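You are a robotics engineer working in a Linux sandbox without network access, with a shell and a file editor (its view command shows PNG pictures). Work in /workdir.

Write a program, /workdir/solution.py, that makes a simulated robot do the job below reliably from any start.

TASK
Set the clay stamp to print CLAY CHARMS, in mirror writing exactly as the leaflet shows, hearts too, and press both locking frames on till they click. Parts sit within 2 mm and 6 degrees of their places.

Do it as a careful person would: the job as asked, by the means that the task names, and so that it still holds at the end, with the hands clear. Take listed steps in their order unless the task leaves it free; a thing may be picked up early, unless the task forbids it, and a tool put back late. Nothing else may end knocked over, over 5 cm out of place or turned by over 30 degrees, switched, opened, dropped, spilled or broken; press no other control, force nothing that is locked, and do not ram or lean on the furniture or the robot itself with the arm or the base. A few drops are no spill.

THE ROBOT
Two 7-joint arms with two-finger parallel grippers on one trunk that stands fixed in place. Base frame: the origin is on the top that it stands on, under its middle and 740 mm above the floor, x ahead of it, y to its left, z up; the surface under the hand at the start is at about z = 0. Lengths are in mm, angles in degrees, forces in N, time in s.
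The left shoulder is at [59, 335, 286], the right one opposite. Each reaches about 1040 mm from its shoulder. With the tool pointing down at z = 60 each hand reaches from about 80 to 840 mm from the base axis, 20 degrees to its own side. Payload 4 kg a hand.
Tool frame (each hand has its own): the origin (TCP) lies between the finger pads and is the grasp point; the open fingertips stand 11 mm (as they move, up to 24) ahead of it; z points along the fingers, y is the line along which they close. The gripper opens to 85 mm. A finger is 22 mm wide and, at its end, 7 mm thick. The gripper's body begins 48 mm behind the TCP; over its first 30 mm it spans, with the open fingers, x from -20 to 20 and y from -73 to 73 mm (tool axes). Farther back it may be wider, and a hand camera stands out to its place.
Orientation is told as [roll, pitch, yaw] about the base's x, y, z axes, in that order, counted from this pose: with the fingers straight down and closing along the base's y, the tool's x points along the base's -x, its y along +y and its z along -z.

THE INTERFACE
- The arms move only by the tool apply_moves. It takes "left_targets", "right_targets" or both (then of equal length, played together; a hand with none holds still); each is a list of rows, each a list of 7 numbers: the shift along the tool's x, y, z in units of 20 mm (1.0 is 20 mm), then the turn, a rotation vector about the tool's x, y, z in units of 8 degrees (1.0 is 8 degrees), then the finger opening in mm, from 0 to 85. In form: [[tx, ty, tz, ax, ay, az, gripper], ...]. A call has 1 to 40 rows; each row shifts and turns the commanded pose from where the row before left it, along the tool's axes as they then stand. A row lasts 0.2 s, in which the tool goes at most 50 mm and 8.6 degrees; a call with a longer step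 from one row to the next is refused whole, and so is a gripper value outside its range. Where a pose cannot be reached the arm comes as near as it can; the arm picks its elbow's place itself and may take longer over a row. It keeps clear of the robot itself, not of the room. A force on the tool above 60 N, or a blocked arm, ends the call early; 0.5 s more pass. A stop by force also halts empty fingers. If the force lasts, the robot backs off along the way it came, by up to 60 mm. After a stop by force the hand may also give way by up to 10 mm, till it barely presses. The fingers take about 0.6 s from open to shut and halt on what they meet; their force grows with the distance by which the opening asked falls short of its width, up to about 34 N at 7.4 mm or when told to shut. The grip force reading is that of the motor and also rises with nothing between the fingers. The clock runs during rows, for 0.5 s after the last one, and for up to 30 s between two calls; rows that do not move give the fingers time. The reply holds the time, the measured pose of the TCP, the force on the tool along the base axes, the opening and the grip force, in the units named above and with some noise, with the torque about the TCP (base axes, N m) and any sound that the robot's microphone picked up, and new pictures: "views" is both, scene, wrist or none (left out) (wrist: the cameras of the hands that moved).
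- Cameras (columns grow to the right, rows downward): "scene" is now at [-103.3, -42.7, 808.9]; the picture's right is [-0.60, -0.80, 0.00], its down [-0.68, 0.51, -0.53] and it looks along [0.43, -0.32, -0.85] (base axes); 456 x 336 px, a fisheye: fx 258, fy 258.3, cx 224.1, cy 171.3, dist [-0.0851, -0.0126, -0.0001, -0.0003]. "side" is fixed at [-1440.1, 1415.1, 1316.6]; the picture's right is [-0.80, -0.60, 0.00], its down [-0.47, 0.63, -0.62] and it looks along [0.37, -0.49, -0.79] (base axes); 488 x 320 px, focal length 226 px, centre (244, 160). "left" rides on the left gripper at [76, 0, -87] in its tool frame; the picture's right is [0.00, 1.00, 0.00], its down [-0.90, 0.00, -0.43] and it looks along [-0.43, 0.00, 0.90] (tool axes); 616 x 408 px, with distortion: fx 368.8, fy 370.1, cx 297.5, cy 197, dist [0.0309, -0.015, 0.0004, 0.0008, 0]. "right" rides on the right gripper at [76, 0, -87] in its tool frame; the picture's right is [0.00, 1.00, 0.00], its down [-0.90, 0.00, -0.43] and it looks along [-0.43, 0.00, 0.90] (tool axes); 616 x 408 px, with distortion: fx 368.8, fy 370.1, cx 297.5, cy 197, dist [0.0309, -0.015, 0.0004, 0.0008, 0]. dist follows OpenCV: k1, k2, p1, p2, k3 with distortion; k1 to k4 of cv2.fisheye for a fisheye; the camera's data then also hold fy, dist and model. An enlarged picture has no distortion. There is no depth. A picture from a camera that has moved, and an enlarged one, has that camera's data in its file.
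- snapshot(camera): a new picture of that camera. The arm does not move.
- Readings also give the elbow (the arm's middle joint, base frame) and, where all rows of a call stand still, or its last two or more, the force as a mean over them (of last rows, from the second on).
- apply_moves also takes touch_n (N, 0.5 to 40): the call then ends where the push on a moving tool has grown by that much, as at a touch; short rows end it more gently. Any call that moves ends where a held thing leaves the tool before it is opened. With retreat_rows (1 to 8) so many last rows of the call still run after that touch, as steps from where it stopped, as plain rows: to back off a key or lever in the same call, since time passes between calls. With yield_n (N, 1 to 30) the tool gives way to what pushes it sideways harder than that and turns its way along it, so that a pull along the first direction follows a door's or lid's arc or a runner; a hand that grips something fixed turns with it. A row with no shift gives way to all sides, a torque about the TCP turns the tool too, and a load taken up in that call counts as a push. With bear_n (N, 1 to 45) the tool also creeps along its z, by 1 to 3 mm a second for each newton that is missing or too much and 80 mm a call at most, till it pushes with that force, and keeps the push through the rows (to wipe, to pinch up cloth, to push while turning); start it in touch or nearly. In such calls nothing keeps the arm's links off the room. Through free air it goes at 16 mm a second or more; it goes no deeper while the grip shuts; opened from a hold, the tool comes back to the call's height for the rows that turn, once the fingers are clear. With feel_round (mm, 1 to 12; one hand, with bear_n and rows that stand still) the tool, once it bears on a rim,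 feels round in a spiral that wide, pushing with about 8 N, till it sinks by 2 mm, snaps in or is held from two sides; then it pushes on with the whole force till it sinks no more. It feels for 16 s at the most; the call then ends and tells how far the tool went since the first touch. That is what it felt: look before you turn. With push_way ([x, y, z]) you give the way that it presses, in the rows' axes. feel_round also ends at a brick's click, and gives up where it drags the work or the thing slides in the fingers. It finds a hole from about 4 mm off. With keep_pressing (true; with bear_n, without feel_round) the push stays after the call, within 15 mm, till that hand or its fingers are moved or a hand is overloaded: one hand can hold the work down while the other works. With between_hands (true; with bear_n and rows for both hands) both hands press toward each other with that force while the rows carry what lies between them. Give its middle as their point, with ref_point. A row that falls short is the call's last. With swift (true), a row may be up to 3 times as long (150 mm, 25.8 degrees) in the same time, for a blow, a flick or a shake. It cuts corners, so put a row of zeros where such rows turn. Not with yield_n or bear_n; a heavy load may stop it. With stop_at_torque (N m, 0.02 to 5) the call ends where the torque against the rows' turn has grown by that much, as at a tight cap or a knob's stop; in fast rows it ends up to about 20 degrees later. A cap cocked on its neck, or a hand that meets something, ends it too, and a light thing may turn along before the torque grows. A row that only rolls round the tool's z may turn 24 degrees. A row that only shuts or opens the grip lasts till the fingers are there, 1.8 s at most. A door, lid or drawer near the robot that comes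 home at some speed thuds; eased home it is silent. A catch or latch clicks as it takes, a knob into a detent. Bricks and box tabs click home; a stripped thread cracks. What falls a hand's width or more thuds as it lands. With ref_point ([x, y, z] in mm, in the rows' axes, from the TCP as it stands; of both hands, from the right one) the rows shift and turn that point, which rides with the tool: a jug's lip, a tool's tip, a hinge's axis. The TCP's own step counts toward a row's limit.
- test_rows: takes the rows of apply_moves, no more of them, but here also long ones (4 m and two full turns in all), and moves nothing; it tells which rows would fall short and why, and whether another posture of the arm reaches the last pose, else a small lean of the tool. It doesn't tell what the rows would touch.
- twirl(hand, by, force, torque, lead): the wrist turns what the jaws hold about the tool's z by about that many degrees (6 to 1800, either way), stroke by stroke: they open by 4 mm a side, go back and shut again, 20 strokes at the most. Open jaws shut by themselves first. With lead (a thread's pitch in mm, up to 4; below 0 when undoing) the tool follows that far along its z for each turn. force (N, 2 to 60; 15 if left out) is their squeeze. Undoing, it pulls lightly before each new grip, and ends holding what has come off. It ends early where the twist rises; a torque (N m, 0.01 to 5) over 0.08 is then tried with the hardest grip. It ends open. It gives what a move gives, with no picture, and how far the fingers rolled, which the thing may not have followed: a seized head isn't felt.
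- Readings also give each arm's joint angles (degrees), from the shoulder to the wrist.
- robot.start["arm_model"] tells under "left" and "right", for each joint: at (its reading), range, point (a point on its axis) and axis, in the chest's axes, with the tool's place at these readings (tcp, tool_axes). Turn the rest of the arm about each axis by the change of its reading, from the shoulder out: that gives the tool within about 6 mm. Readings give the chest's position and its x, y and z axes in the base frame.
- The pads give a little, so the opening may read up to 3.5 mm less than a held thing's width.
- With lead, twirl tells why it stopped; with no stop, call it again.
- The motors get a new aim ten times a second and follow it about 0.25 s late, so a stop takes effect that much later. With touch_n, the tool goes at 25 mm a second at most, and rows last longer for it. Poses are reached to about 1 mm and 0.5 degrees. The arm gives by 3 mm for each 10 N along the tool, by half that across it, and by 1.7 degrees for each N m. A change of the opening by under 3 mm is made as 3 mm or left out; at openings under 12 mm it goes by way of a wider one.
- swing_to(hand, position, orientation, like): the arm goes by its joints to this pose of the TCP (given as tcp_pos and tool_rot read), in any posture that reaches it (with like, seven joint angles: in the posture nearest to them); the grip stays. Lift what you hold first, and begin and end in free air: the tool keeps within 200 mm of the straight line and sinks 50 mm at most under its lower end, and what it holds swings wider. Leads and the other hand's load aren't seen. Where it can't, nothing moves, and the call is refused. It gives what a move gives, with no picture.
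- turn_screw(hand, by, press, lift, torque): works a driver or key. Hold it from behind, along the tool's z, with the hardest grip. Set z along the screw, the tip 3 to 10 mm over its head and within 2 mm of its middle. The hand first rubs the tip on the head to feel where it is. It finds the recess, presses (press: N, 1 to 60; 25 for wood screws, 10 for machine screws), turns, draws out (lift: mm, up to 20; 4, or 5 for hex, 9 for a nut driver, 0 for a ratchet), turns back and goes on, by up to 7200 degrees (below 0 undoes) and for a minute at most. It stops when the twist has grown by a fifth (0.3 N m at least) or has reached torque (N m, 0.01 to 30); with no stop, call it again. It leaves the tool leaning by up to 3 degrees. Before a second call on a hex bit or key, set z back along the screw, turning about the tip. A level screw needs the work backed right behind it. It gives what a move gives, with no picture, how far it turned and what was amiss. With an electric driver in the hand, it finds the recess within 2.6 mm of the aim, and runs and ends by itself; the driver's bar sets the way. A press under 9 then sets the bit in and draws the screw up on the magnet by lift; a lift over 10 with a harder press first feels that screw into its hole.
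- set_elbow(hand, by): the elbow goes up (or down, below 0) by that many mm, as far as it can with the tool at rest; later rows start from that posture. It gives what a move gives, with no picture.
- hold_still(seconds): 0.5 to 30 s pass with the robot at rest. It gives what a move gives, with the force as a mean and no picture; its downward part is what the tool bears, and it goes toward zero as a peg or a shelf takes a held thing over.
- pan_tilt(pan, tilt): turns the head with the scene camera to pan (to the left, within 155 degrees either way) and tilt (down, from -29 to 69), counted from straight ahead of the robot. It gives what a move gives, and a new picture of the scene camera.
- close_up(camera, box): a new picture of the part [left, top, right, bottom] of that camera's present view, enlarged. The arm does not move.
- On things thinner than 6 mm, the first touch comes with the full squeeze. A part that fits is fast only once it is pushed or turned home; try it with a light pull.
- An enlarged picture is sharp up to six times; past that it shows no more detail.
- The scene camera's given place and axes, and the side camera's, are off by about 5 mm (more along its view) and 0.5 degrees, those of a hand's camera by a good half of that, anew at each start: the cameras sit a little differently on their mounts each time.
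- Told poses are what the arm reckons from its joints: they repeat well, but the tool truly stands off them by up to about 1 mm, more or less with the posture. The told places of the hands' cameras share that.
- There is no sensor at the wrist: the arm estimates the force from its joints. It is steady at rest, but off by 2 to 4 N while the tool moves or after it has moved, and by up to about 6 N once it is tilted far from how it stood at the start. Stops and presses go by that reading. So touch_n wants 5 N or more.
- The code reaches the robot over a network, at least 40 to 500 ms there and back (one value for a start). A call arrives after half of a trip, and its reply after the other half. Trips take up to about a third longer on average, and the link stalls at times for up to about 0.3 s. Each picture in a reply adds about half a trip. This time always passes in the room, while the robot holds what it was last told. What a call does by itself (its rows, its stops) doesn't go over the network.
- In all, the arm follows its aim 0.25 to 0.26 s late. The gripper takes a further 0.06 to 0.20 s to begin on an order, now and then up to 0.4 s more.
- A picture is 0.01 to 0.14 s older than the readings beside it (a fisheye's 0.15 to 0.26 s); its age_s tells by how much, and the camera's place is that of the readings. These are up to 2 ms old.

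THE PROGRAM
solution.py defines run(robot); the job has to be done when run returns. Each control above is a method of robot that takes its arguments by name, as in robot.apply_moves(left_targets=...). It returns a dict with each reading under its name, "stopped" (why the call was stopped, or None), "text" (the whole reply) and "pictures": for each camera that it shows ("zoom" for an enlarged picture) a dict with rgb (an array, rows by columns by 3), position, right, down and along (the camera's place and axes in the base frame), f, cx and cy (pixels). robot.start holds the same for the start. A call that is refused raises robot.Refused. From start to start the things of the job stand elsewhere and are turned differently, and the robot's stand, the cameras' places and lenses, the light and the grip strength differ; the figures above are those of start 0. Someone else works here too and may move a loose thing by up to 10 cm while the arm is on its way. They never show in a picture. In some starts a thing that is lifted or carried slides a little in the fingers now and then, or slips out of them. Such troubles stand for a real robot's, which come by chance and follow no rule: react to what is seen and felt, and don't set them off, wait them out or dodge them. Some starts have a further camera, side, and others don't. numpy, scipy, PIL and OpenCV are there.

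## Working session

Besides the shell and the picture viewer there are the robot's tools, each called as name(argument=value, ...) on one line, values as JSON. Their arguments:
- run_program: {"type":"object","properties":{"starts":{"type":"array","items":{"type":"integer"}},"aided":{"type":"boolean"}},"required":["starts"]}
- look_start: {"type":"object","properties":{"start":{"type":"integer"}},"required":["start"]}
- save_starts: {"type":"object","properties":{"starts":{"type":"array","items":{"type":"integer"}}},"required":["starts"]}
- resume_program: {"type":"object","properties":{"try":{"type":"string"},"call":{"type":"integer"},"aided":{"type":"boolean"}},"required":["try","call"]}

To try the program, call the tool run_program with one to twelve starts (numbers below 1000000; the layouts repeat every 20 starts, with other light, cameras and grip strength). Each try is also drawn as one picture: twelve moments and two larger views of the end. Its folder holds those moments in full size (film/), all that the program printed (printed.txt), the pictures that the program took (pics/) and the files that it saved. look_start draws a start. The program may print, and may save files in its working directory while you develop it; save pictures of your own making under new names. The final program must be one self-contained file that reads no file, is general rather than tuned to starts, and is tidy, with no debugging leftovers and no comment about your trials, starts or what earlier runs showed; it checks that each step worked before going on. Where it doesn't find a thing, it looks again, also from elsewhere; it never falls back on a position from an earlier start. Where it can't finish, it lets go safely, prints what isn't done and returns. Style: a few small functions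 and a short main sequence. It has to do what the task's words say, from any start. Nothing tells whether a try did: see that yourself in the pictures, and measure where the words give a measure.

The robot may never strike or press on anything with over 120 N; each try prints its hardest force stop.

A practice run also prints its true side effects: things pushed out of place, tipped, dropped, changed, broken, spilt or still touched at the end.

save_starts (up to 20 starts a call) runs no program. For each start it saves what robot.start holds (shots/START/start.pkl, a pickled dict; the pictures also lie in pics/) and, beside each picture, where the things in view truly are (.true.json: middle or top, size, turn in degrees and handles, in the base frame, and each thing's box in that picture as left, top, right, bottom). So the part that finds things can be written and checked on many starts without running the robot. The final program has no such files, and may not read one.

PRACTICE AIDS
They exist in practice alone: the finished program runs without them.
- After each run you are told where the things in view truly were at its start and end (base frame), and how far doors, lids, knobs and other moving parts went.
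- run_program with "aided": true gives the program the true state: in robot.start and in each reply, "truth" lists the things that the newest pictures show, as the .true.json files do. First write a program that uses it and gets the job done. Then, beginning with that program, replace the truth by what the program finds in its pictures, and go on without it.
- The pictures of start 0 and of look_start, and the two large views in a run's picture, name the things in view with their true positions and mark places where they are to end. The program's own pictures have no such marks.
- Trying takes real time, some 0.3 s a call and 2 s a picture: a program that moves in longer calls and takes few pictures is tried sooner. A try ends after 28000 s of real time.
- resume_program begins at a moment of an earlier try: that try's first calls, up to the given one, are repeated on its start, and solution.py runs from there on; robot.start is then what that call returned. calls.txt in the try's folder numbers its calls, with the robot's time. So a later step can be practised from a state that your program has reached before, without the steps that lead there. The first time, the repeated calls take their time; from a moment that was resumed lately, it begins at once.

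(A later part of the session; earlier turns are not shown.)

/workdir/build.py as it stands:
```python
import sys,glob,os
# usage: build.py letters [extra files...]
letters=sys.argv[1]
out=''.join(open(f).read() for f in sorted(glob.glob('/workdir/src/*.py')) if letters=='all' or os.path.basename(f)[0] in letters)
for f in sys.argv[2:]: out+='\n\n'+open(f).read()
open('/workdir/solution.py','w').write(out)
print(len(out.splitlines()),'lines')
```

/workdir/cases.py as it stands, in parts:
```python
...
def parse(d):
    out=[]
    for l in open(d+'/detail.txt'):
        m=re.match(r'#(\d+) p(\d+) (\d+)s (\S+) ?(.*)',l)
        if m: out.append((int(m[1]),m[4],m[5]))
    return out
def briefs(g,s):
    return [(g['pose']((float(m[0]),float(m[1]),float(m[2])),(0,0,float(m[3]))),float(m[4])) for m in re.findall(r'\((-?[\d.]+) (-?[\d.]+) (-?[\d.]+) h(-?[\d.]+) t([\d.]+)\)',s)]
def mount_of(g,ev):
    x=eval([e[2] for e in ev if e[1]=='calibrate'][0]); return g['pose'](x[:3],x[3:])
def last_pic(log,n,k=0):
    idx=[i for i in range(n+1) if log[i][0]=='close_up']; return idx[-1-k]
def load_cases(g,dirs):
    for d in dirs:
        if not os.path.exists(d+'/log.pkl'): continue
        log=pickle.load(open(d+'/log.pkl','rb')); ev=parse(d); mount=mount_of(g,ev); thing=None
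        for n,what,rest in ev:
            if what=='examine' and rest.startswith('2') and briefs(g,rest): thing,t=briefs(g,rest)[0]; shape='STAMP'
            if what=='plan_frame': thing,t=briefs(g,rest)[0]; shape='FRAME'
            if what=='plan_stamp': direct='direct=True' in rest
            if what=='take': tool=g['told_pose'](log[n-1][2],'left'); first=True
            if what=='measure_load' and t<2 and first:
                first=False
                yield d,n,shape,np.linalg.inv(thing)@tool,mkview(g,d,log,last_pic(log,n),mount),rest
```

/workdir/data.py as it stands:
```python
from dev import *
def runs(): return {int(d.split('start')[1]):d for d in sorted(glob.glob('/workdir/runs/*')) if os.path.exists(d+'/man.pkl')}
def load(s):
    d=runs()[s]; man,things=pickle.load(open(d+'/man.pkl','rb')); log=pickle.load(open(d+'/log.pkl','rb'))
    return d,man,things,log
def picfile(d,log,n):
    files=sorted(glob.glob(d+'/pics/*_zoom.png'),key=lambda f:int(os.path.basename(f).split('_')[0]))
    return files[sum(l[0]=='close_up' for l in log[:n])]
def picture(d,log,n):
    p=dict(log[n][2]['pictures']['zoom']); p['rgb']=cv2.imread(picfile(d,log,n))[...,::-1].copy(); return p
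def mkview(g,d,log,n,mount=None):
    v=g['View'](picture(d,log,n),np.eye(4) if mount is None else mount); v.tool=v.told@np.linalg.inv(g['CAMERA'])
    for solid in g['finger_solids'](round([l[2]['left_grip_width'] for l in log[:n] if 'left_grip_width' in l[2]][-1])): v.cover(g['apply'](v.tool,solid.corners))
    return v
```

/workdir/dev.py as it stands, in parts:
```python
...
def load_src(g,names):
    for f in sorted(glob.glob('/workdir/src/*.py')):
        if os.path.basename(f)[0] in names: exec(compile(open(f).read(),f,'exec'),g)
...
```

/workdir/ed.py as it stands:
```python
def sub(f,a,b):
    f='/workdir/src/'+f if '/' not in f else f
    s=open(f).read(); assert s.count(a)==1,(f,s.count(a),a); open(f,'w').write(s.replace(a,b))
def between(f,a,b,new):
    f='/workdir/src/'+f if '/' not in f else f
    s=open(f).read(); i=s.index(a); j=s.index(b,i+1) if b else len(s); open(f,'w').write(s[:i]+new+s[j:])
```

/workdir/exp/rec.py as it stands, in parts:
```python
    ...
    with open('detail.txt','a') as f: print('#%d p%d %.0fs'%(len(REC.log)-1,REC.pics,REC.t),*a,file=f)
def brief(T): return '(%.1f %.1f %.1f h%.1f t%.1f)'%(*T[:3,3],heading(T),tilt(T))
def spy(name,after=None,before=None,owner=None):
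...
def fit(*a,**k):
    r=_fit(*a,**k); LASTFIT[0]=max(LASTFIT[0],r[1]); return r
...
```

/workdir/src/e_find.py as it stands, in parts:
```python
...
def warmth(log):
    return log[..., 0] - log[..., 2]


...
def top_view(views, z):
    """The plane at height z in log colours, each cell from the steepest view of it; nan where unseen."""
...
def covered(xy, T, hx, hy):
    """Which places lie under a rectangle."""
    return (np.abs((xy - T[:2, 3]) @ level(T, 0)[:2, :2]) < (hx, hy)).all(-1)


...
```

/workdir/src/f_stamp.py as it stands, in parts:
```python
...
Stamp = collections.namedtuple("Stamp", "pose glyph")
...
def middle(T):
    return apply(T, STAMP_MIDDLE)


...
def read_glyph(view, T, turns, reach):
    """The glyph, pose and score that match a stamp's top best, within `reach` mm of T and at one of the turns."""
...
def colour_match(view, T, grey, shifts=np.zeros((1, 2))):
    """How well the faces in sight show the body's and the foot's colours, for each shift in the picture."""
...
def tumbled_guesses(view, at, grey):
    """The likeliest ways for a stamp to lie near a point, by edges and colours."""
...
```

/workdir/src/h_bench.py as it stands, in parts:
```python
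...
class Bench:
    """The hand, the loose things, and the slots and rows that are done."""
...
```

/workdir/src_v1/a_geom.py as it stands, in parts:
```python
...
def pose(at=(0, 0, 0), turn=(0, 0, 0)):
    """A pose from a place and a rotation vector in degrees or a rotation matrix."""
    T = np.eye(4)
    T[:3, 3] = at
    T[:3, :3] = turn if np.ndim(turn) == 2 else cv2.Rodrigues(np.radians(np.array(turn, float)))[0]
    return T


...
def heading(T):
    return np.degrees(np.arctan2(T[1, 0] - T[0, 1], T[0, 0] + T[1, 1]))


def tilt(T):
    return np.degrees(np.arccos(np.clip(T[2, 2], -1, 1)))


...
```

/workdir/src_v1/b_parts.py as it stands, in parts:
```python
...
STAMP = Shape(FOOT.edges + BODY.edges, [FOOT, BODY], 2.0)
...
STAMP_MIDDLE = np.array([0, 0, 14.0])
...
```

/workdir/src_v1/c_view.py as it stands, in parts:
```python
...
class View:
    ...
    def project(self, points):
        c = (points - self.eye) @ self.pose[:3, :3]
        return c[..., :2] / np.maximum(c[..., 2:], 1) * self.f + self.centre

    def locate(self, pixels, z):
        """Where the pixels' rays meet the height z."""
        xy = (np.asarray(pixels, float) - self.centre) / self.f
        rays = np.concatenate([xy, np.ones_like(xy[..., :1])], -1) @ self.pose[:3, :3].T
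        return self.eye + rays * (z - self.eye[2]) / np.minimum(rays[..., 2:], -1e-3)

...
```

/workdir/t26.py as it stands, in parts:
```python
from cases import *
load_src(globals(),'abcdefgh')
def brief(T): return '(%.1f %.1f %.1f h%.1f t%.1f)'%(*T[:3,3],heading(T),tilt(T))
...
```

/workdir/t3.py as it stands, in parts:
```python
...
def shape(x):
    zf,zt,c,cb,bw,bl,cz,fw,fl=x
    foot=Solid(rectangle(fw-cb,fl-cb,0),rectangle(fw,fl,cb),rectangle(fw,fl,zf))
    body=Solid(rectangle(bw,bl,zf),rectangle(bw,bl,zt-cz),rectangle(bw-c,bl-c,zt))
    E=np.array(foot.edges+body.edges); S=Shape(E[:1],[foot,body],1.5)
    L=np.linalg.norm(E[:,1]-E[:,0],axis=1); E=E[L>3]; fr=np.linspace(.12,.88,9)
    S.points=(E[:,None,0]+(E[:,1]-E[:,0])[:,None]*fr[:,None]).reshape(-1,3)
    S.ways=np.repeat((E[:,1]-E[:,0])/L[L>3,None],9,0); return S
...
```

resume_program(try="010_start17", call=403)

```text
start 17: the program ran to its end; ended at 1094 s after 322 calls; force stops 0; side effects: none; picture: runs/019_start17/film.png
truly, at the start (base frame, mm): steel stamp plate middle [470.0, -40.0, 22.0], turned 180.0 degrees; heart stamp middle [652.0, -21.0, 23.0], turned 113.0 degrees; letter c stamp middle [194.0, -83.0, 23.0], turned -97.0 degrees; letter l stamp middle [125.0, -77.0, 23.0], turned -128.0 degrees; letter a stamp middle [611.0, -50.0, 23.0], turned -15.0 degrees; letter y stamp middle [731.0, -171.0, 23.0], turned -71.0 degrees; heart stamp middle [324.0, 142.0, 10.0], turned -25.0 degrees; letter c stamp middle [314.0, -35.0, 23.0], turned -113.0 degrees; letter h stamp middle [834.0, 30.0, 23.0], turned -152.0 degrees; letter a stamp middle [625.0, -100.0, 23.0], turned -173.0 degrees; letter r stamp middle [309.0, -206.0, 11.0], turned 23.0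 degrees; letter m stamp middle [626.0, 54.0, 23.0], turned -40.0 degrees; letter s stamp middle [125.0, 117.0, 23.0], turned -102.0 degrees; locking frame middle [470.0, -145.0, 14.0], turned -180.0 degrees; locking frame middle [470.0, 70.0, 14.0], turned -180.0 degrees; stamp ware board middle [470.0, -30.0, 5.0], turned 180.0 degrees
truly, at the end (base frame, mm): steel stamp plate middle [470.0, -40.0, 22.0], turned -180.0 degrees; letter c stamp middle [411.0, -14.0, 31.0], turned -180.0 degrees; letter l stamp middle [458.0, -66.0, 31.0], turned -180.0 degrees; heart stamp middle [411.0, -66.0, 31.0], turned -180.0 degrees; letter c stamp middle [435.0, -66.0, 31.0], turned -180.0 degrees; letter h stamp middle [435.0, -14.0, 31.0], turned -180.0 degrees; letter a stamp middle [458.0, -14.0, 31.0], turned -180.0 degrees; letter r stamp middle [482.0, -14.0, 31.0], turned -180.0 degrees; letter m stamp middle [506.0, -14.0, 31.0], turned -180.0 degrees; locking frame middle [470.0, -66.0, 32.0], turned -180.0 degrees; locking frame middle [470.0, -14.0, 32.0], turned -180.0 degrees; stamp ware board middle [470.0, -30.0, 5.0], turned -180.0 degrees; letter t stamp middle [250.0, -100.0, 23.0], turned -6.0 degrees
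Looking again: the grip missed
Looking again: the grip missed
Looking again: the grip missed
calls 323 pics 137 sim 1094 real 857
```

```bash
cd /workdir && grep -v "seated True\|examine 1 None" runs/019_start17/detail.txt | cut -c1-190 | head -90; cat runs/019_start17/printed.txt | tail -5
```

```text
#11 p4 668s fit_plate [-470.9   41.9    9.     0.1] q0.86
#21 p7 687s calibrate [-0.89, -1.12, -0.49, -0.2, -0.05, -0.01]
#26 p8 702s examine 1 ('T', '(250.8 -100.9 9.0 h-5.8 t0.0)') q0.87
#29 p9 705s examine 1 ('*', '(409.6 -65.4 27.0 h-179.6 t0.0)') q0.85
#30 p10 705s examine 1 ('C', '(409.4 -14.9 27.0 h-179.9 t0.0)') q0.90
#33 p11 710s examine 1 ('L', '(462.3 -65.1 27.0 h-179.3 t0.0)') q0.80
#34 p12 710s examine 1 ('Y', '(505.8 -65.4 27.0 h-179.8 t0.0)') q0.80
#35 p13 710s examine 1 ('A', '(460.7 -14.9 27.0 h-179.2 t0.0)') q0.88
#36 p14 710s examine 1 ('C', '(437.7 -65.5 27.0 h179.9 t0.0)') q0.89
#37 p15 710s examine 1 ('M', '(505.8 -14.4 27.0 h-179.6 t0.0)') q0.91
#38 p16 710s examine 1 ('*', '(529.4 -65.3 27.0 h-179.8 t0.0)') q0.84
#39 p17 710s examine 1 ('A', '(484.5 -65.2 27.0 h-179.6 t0.0)') q0.84
#40 p18 710s examine 1 ('R', '(484.3 -16.3 28.0 h-179.7 t4.1)') q0.71
#41 p19 710s examine 1 ('S', '(529.2 -14.7 27.0 h0.3 t0.0)') q0.91
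#44 p20 717s examine 1 ('E', '(690.9 -100.5 9.0 h171.2 t0.0)') q0.89
#44 p20 717s survey plate (470.6 -40.3 9.0 h-179.7 t0.0) stamps T(251,-101) *(410,-65) C(409,-15) L(462,-65) Y(506,-65) A(461,-15) C(438,-66) M(506,-14) *(529,-65) A(484,-65) R(484,-16) S(52
#44 p20 717s plan_stamp (0, 0) L direct=False cost 0.1 open 31 lean 0 -> (325.0 -55.0 9.0 h180.0 t0.0)
#48 p22 722s examine 2 ('L', '(458.9 -65.8 17.0 h-179.8 t0.0)') q0.86
#48 p22 722s plan_stamp (0, 0) A direct=False cost 0.1 open 31 lean 0 -> (325.0 -25.0 9.0 h180.0 t0.0)
#52 p24 726s examine 2 ('A', '(460.8 -14.9 28.2 h-179.2 t4.8)') q0.82
#52 p24 726s plan_stamp (0, 0) A direct=False cost 0.1 open 31 lean 5 -> (325.0 -25.0 9.0 h180.0 t0.0)
#56 p24 734s TROUBLE in take the grip missed
#67 p28 747s fit_plate [-0.2  0.4  0.1 -0.1] q0.68
#71 p31 761s examine 1 (None, '(455.8 -10.3 28.4 h-179.6 t6.3)') q0.78
#72 p32 761s examine 1 ('H', '(432.9 -10.9 27.1 h0.9 t0.0)') q0.89
#73 p33 761s examine 1 ('C', '(433.1 -61.5 27.1 h-179.5 t0.0)') q0.83
#81 p39 766s survey plate (470.9 -40.7 9.1 h-179.9 t0.0) stamps T(251,-101) *(410,-65) C(409,-15) Y(506,-65) M(506,-14) *(529,-65) A(484,-65) R(484,-16) S(529,-15) E(691,-101) None(456,-10) 
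#81 p39 766s plan_stamp (0, 0) A direct=False cost 0.1 open 31 lean 0 -> (325.0 -50.0 9.0 h180.0 t0.0)
#86 p41 788s examine 2 ('A', '(482.3 -66.1 17.0 h-179.7 t0.0)') q0.87
#86 p41 788s plan_stamp (0, 0) Y direct=False cost 0.1 open 31 lean 0 -> (615.0 40.0 9.0 h180.0 t0.0)
#90 p43 791s examine 2 ('Y', '(505.8 -66.1 17.0 h-179.5 t0.0)') q0.83
#90 p43 791s plan_stamp (0, 0) C direct=False cost 0.4 open 31 lean 0 -> (325.0 -55.0 9.0 h180.0 t0.0)
#94 p45 796s examine 2 ('C', '(436.8 -66.3 27.0 h-180.0 t0.0)') q0.83
#94 p45 796s plan_stamp (0, 0) C direct=False cost 0.1 open 31 lean 0 -> (325.0 -55.0 9.0 h180.0 t0.0)
#98 p45 803s TROUBLE in take the grip missed
#109 p49 816s fit_plate [ 0.6 -0.2 -0.  -0. ] q0.83
#111 p50 824s examine 1 ('C', '(409.3 -16.8 27.0 h-179.9 t0.0)') q0.90
#113 p51 827s examine 1 ('C', '(438.2 -67.4 27.0 h-179.2 t0.0)') q0.85
#114 p52 827s examine 1 (None, '(462.3 -16.1 28.4 h179.5 t5.8)') q0.77
#115 p53 827s examine 1 ('M', '(508.3 -16.3 27.0 h179.9 t0.0)') q0.79
#115 p53 827s survey plate (470.2 -40.6 9.0 h-179.9 t0.0) stamps T(251,-101) *(410,-65) *(529,-65) R(484,-16) S(529,-15) E(691,-101) C(409,-17) C(438,-67) None(462,-16) M(508,-16) frames ['(
#115 p53 827s plan_stamp (0, 0) C direct=False cost 0.1 open 31 lean 0 -> (320.0 -55.0 9.0 h180.0 t0.0)
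#119 p55 832s examine 2 (None, '(447.7 -66.3 34.5 h-177.9 t48.9)') q0.74
#119 p55 832s plan_stamp (0, 0) None direct=False cost 1.0 open 31 lean 29 -> (320.0 -55.0 9.0 h180.0 t0.0)
#124 p55 844s take True width 18.8 force [0.6, -1.2, 1.0]
#128 p55 853s    stopped: stopped in row 16 (left hand): the force on the tool changed by as much as was asked; the  [-0.4, -0.6, 0.8]
#128 p55 853s lower True off [-0.5  0.6  8.5  0.1  0.2  0.1] force [-0.4, -0.6, 0.8]
#130 p55 856s plan_stamp (0, 0) M direct=False cost 0.4 open 31 lean 0 -> (615.0 40.0 9.0 h180.0 t0.0)
#134 p57 860s examine 2 ('M', '(506.9 -13.0 17.0 h179.4 t0.0)') q0.81
#134 p57 860s plan_stamp (0, 0) * direct=True cost 0.2 open 31 lean 0 -> (529.0 -66.4 17.0 h-179.9 t0.0)
#138 p59 864s examine 2 ('*', '(528.8 -66.2 17.0 h-179.7 t0.0)') q0.84
#138 p59 864s plan_stamp (0, 4) S direct=False cost 0.0 open 31 lean 0 -> (615.0 40.0 9.0 h0.0 t0.0)
#142 p61 867s examine 2 ('S', '(529.9 -14.1 17.0 h0.4 t0.0)') q0.92
#142 p61 867s plan_stamp (0, 4) C direct=True cost 0.4 open 31 lean 0 -> (435.0 -66.6 17.0 h-179.9 t0.0)
#146 p63 872s examine 2 ('C', '(411.9 -14.4 17.0 h-179.8 t0.0)') q0.87
#146 p63 872s plan_stamp (0, 4) * direct=False cost 0.0 open 31 lean 0 -> (330.0 -125.0 9.0 h180.0 t0.0)
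#150 p65 876s examine 2 ('*', '(411.6 -66.0 17.0 h-179.6 t0.0)') q0.81
#150 p65 876s plan_stamp (0, 4) R direct=False cost 0.3 open 31 lean 4 -> (615.0 40.0 9.0 h180.0 t0.0)
#154 p67 880s examine 2 ('R', '(484.5 -13.9 27.0 h180.0 t0.0)') q0.83
#154 p67 880s plan_stamp (0, 4) R direct=False cost 0.3 open 31 lean 0 -> (615.0 40.0 9.0 h180.0 t0.0)
#157 p67 886s    stopped: stopped in row 2 (left hand): the held thing left the tool; the commanded pose is now the  [0.3, 0.3, 1.0]
#158 p67 887s TROUBLE in take the grip missed
#168 p71 900s fit_plate [-0.1 -0.1 -0.   0. ] q0.84
#171 p73 911s examine 1 ('A', '(461.6 -14.9 27.0 h180.0 t0.0)') q0.93
#172 p74 911s examine 1 ('R', '(484.1 -15.0 27.0 h-179.5 t0.0)') q0.79
#173 p75 911s examine 1 ('H', '(437.8 -15.3 27.0 h-179.6 t0.0)') q0.94
#173 p75 911s survey plate (470.3 -40.5 9.0 h-179.9 t0.0) stamps T(251,-101) E(691,-101) None(320,-55) A(462,-15) R(484,-15) H(438,-15) frames ['(470.0 69.7 8.8 h0.1 t0.6)', '(470.7 -145.7 9
#173 p75 911s plan_stamp (0, 4) A direct=False cost 0.1 open 31 lean 0 -> (615.0 40.0 9.0 h180.0 t0.0)
#177 p77 917s examine 2 ('A', '(459.6 -13.9 17.0 h179.9 t0.0)') q0.84
#177 p77 917s plan_stamp (0, 4) R direct=False cost 0.1 open 31 lean 0 -> (615.0 40.0 9.0 h180.0 t0.0)
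#181 p79 920s examine 2 ('R', '(482.5 -13.9 17.0 h-179.6 t0.0)') q0.93
#181 p79 920s plan_stamp (0, 4) H direct=False cost 0.1 open 31 lean 0 -> (325.0 -125.0 9.0 h180.0 t0.0)
#185 p81 924s examine 2 ('H', '(435.0 -15.7 17.0 h0.8 t0.0)') q0.93
#185 p81 924s plan_stamp (0, 4) None direct=False cost 0.0 open 31 lean 0 -> (320.0 -55.0 9.0 h180.0 t0.0)
#189 p83 929s examine 2 (None, '(303.6 -55.0 19.2 h-2.7 t90.4)') q0.95
#189 p83 929s plan_stamp (0, 4) None direct=False cost 2.6 open 31 lean 20 -> (313.1 -53.2 11.3 h-150.0 t15.0)
#193 p83 940s take True width 18.8 force [0.1, 0.8, 0.9]
#201 p83 957s lower True off [ 0.2  0.3 -0.5  0.2  0.1 -0.3] force [0.1, 0.3, 3.6]
#203 p83 960s plan_stamp (0, 4) None direct=False cost 0.1 open 31 lean 0 -> (320.0 -55.0 9.0 h-150.0 t0.0)
#207 p85 964s examine 2 ('C', '(312.2 -53.6 9.0 h30.3 t0.0)') q0.90
#207 p85 964s plan_stamp (0, 4) C direct=True cost 1.3 open 31 lean 0 -> (435.1 -66.6 17.0 h-179.9 t0.0)
#211 p87 969s examine 2 ('C', '(312.1 -53.8 9.0 h30.3 t0.0)') q0.91
#211 p87 969s plan_stamp (0, 4) C direct=True cost 1.2 open 31 lean 0 -> (435.1 -66.6 17.0 h-179.9 t0.0)
#215 p87 976s take True width 18.8 force [0.2, 0.9, 2.5]
#221 p88 986s fit_plate [-0.5 -0.3  0.2  0.1] q0.86
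#224 p89 989s measure_load [ 0.5  0.2  0.6  0.2  0.2 -0.2] q0.93
#224 p89 989s fit_plate [-0.3 -0.4 -0.1  0. ] q0.69
#226 p89 993s lower True off [ 0.2 -0.4  0.3  0.   0.2  0. ] force [1.2, -0.8, 2.4]
#233 p91 1002s fit_plate [ 0.5  0.7  0.2 -0. ] q0.87
#245 p103 1002s inspect (set(), set())
Looking again: the grip missed
Looking again: the grip missed
Looking again: the grip missed
calls 323 pics 137 sim 1094 real 857
```

```bash
cd /workdir && python - <<'E'
from ed import *
between('f_stamp.py','def examine(',None,'''def glyph_match(view, T):
    """A gain if the stamp's top faces the camera and shows a glyph there, a loss if it shows none."""
    to_eye = view.eye - middle(T)
    return read_glyph(view, T, (0, 180), 0.5)[2] - 0.75 if T[:3, 2] @ to_eye > 0.5 * np.linalg.norm(to_eye) else 0


def examine(views, at, grey, blinds):
    """The stamp near a point, or None. Its glyph is None unless it stands upright. A second view tells its depth."""
    view = views[0]

    def likeliest(views, guesses, reaches):
        tries = [fit(views, STAMP, T, reaches, (9, 9, 9, 15, 15, 15), blinds) for T in guesses]
        tries = [(T, quality + glyph_match(views[-1], T)) for T, quality in tries]
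        return max(tries, key=lambda found: found[1] + 0.5 * colour_match(view, found[0], grey)[0])

    _, T, _ = read_glyph(view, pose(at - STAMP_MIDDLE), range(0, 360, 6), 13)
    T, quality = likeliest([view], [T @ pose(turn=(0, 0, a)) for a in (-10, 0, 10)], (2.5, 2, 1.5, 1, 0.7, 0.5))
    if quality < 0.8:
        T, quality = likeliest([view], [T, *tumbled_guesses(view, at, grey)], (3, 2.5, 2, 1.5, 1, 0.7, 0.5))
    if quality > 0.5 and len(views) > 1:
        along_ray = [pose((middle(T) - view.eye) * k) @ T for k in np.linspace(-0.15, 0.15, 21)]
        T, quality = likeliest(views, along_ray, (1.5, 1.2, 1.2))
    if quality < 0.55:
        return None
    if tilt(T) > 8:
        return Stamp(T, None)
    glyph, read, score = read_glyph(view, T, (0, 180), 1.5)
    return Stamp(pose(T[:3, 3], read[:3, :3]), glyph if score > 0.8 else None)
''')
E
cat > t24.py <<'E'
from cases import *
load_src(globals(),'abcdefgh')
def brief(T): return '(%.1f %.1f %.1f h%.1f t%.1f)'%(*T[:3,3],heading(T),tilt(T))
mode=sys.argv[1]
for d in sys.argv[2:]:
    log=pickle.load(open(d+'/log.pkl','rb')); ev=parse(d); mount=mount_of(globals(),ev); same=0
    b=Bench.__new__(Bench); b.filled=set(); b.locked=set(); b.board=pose((470,-30,0)); slot=None
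    b.plate=briefs(globals(),[e[2] for e in ev if e[1]=='survey'][0])[0][0]
    idx=[i for i in range(len(log)) if log[i][0]=='close_up'][:4]
    b.grey=np.nanpercentile(warmth(top_view([mkview(globals(),d,log,i,mount) for i in idx],0)),30)
    for n,what,rest in ev:
        if what=='survey': b.plate=briefs(globals(),rest)[0][0]
        if what=='plan_stamp': slot=eval(rest[:6])
        if what=='seated' and rest.startswith('True') and n<420: b.filled.add(slot)
        if what=='examine' and rest[0] in mode:
            views=[mkview(globals(),d,log,last_pic(log,n,k),mount) for k in ((1,0) if rest[0]=='2' else (0,))]
            old=briefs(globals(),rest)
            c=np.array(views[0].rgb.shape[1::-1])/2
            if old and np.abs(views[0].project(old[0][0][:3,3]+(0,0,14))-c).max()>60: c=views[0].project(old[0][0][:3,3]+(0,0,14))
            at=views[0].locate(c,23)
            if covered(at[:2],b.plate,92,54): at=views[0].locate(c,41)
            f=set(b.filled)
            if at[2]>30: b.filled.discard(slot)
            r=b.examine(views,at); b.filled=f
            if (r is None)==(not old) and (r is None or (np.linalg.norm(r.pose[:3,3]-old[0][0][:3,3])<1.2 and abs(tilt(r.pose)-old[0][1])<3 and repr(r.glyph) in rest[:8])): same+=1
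            else: print(d[-7:],n,rest,'=>',r and (r.glyph,brief(r.pose)),flush=True)
    print(d,'same',same)
E
(OMP_NUM_THREADS=1 python t24.py 12 runs/019_start17 runs/017_start5  > o1.txt 2>&1 &  OMP_NUM_THREADS=1 python t24.py 12 runs/017_start18 runs/017_start1 > o2.txt 2>&1; wait); cat o1.txt o2.txt | cut -c1-150
```

```text
start17 40 1 ('R', '(484.3 -16.3 28.0 h-179.7 t4.1)') q0.71 => ('R', '(484.0 -14.9 27.0 h-179.5 t0.0)')
start17 52 2 ('A', '(460.8 -14.9 28.2 h-179.2 t4.8)') q0.82 => ('A', '(458.6 -14.1 17.0 h-179.2 t0.0)')
start17 71 1 (None, '(455.8 -10.3 28.4 h-179.6 t6.3)') q0.78 => ('A', '(455.7 -10.3 28.4 h-179.7 t6.3)')
start17 94 2 ('C', '(436.8 -66.3 27.0 h-180.0 t0.0)') q0.83 => ('C', '(435.2 -66.2 17.0 h-179.9 t0.0)')
start17 114 1 (None, '(462.3 -16.1 28.4 h179.5 t5.8)') q0.77 => ('A', '(460.6 -16.1 28.4 h-179.8 t5.6)')
start17 119 2 (None, '(447.7 -66.3 34.5 h-177.9 t48.9)') q0.74 => ('C', '(435.4 -66.0 17.0 h-179.2 t0.0)')
start17 134 2 ('M', '(506.9 -13.0 17.0 h179.4 t0.0)') q0.81 => ('M', '(507.6 -13.9 20.3 h-179.7 t0.0)')
start17 154 2 ('R', '(484.5 -13.9 27.0 h180.0 t0.0)') q0.83 => ('R', '(482.8 -14.0 17.0 h-179.9 t0.0)')
start17 185 2 ('H', '(435.0 -15.7 17.0 h0.8 t0.0)') q0.93 => (None, '(422.6 -13.4 47.9 h86.4 t107.3)')
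start17 189 2 (None, '(303.6 -55.0 19.2 h-2.7 t90.4)') q0.95 => None
runs/019_start17 same 40
_start5 284 2 None q0.46 => (None, '(490.1 -8.5 22.2 h-178.9 t36.0)')
_start5 300 2 None q0.52 => (None, '(490.1 -8.6 22.2 h-178.9 t36.0)')
_start5 319 2 (None, '(493.0 -8.7 27.3 h-178.9 t50.3)') q0.63 => (None, '(490.0 -8.6 22.2 h-178.9 t36.1)')
runs/017_start5 same 48
start18 42 1 ('Y', '(883.1 -23.4 9.0 h-69.5 t0.0)') q0.83 => ('Y', '(886.0 -23.5 0.0 h-69.5 t0.0)')
start18 127 2 None q0.51 => ('Y', '(883.7 -24.5 9.0 h-69.7 t0.0)')
start18 141 1 ('Y', '(883.5 -24.0 9.0 h-70.1 t0.0)') q0.80 => ('Y', '(886.6 -22.2 -0.0 h-69.5 t0.0)')
start18 158 1 ('Y', '(883.4 -23.6 9.0 h-69.5 t0.0)') q0.82 => ('Y', '(886.3 -23.6 -0.0 h-69.5 t0.0)')
start18 183 1 ('Y', '(883.2 -22.7 9.0 h-69.5 t0.0)') q0.75 => ('Y', '(886.2 -26.3 0.0 h-69.5 t0.0)')
start18 189 2 None q0.51 => ('Y', '(883.6 -24.5 9.0 h-69.4 t0.0)')
start18 204 1 ('Y', '(883.1 -23.5 9.0 h-69.5 t0.0)') q0.81 => ('Y', '(886.4 -22.1 0.0 h-69.5 t0.0)')
runs/017_start18 same 46
_start1 388 2 ('S', '(532.1 -18.0 27.0 h-179.8 t0.0)') q0.64 => ('S', '(530.4 -17.8 17.0 h0.1 t0.0)')
_start1 407 2 (None, '(515.6 -18.0 33.2 h89.3 t51.1)') q0.65 => ('M', '(507.6 -19.6 17.0 h-179.6 t0.0)')
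_start1 434 2 (None, '(517.5 -18.3 33.6 h-0.7 t41.0)') q0.63 => None
_start1 463 2 None q0.53 => ('S', '(530.4 -18.2 17.0 h0.2 t0.0)')
_start1 478 2 (None, '(518.9 -18.1 34.6 h89.3 t46.5)') q0.63 => ('M', '(507.7 -19.6 17.0 h-179.9 t0.0)')
runs/017_start1 same 48
```

```bash
cd /workdir && tail -32 runs/019_start17/detail.txt | grep -v "seated True" | cut -c1-170; python build.py all exp/rec.py
```

```text
#283 p120 1046s inspect (set(), set())
#283 p120 1046s plan_frame 1 (470.0 69.7 8.8 h0.1 t0.6) cost 0.3 open 44 lean 1 q0.89
#288 p122 1054s plan_frame 1 (470.8 70.0 9.4 h0.3 t1.3) cost 0.1 open 44 lean 1 q0.84
#292 p122 1064s take True width 32.0 force [0.0, -0.4, -0.3]
#295 p123 1067s fit_plate [-0.3 -0.5 -0.  -0.1] q0.90
#297 p124 1069s measure_load [-0.4  0.2 -0.4  0.9  0.7 -0.1] q0.76
#297 p124 1069s fit_plate [-0.5  0.1  0.1  0.2] q0.98
#299 p124 1076s lower True off [-0.2  0.2  1.  -0.1  0.1 -0. ] force [-1.0, -0.7, 5.4]
#303 p124 1082s    stopped: stopped in row 7 (left hand): the force on the tool changed by as much as was asked; the c [-1.7, -0.7, 2.5]
#304 p124 1083s    SOUND heard: snap
#304 p124 1083s press (32,) moved [ 0.1 -0.4 -1.4] force [-9.3, 5.0, 33.6]
#305 p124 1085s    stopped: stopped in row 3 (left hand): the held thing left the tool; the commanded pose is now the  [-3.0, 1.0, 3.9]
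#309 p125 1090s fit_plate [ 0.4  0.2 -0.1 -0.1] q0.99
#321 p137 1090s inspect (set(), set())
1374 lines
```

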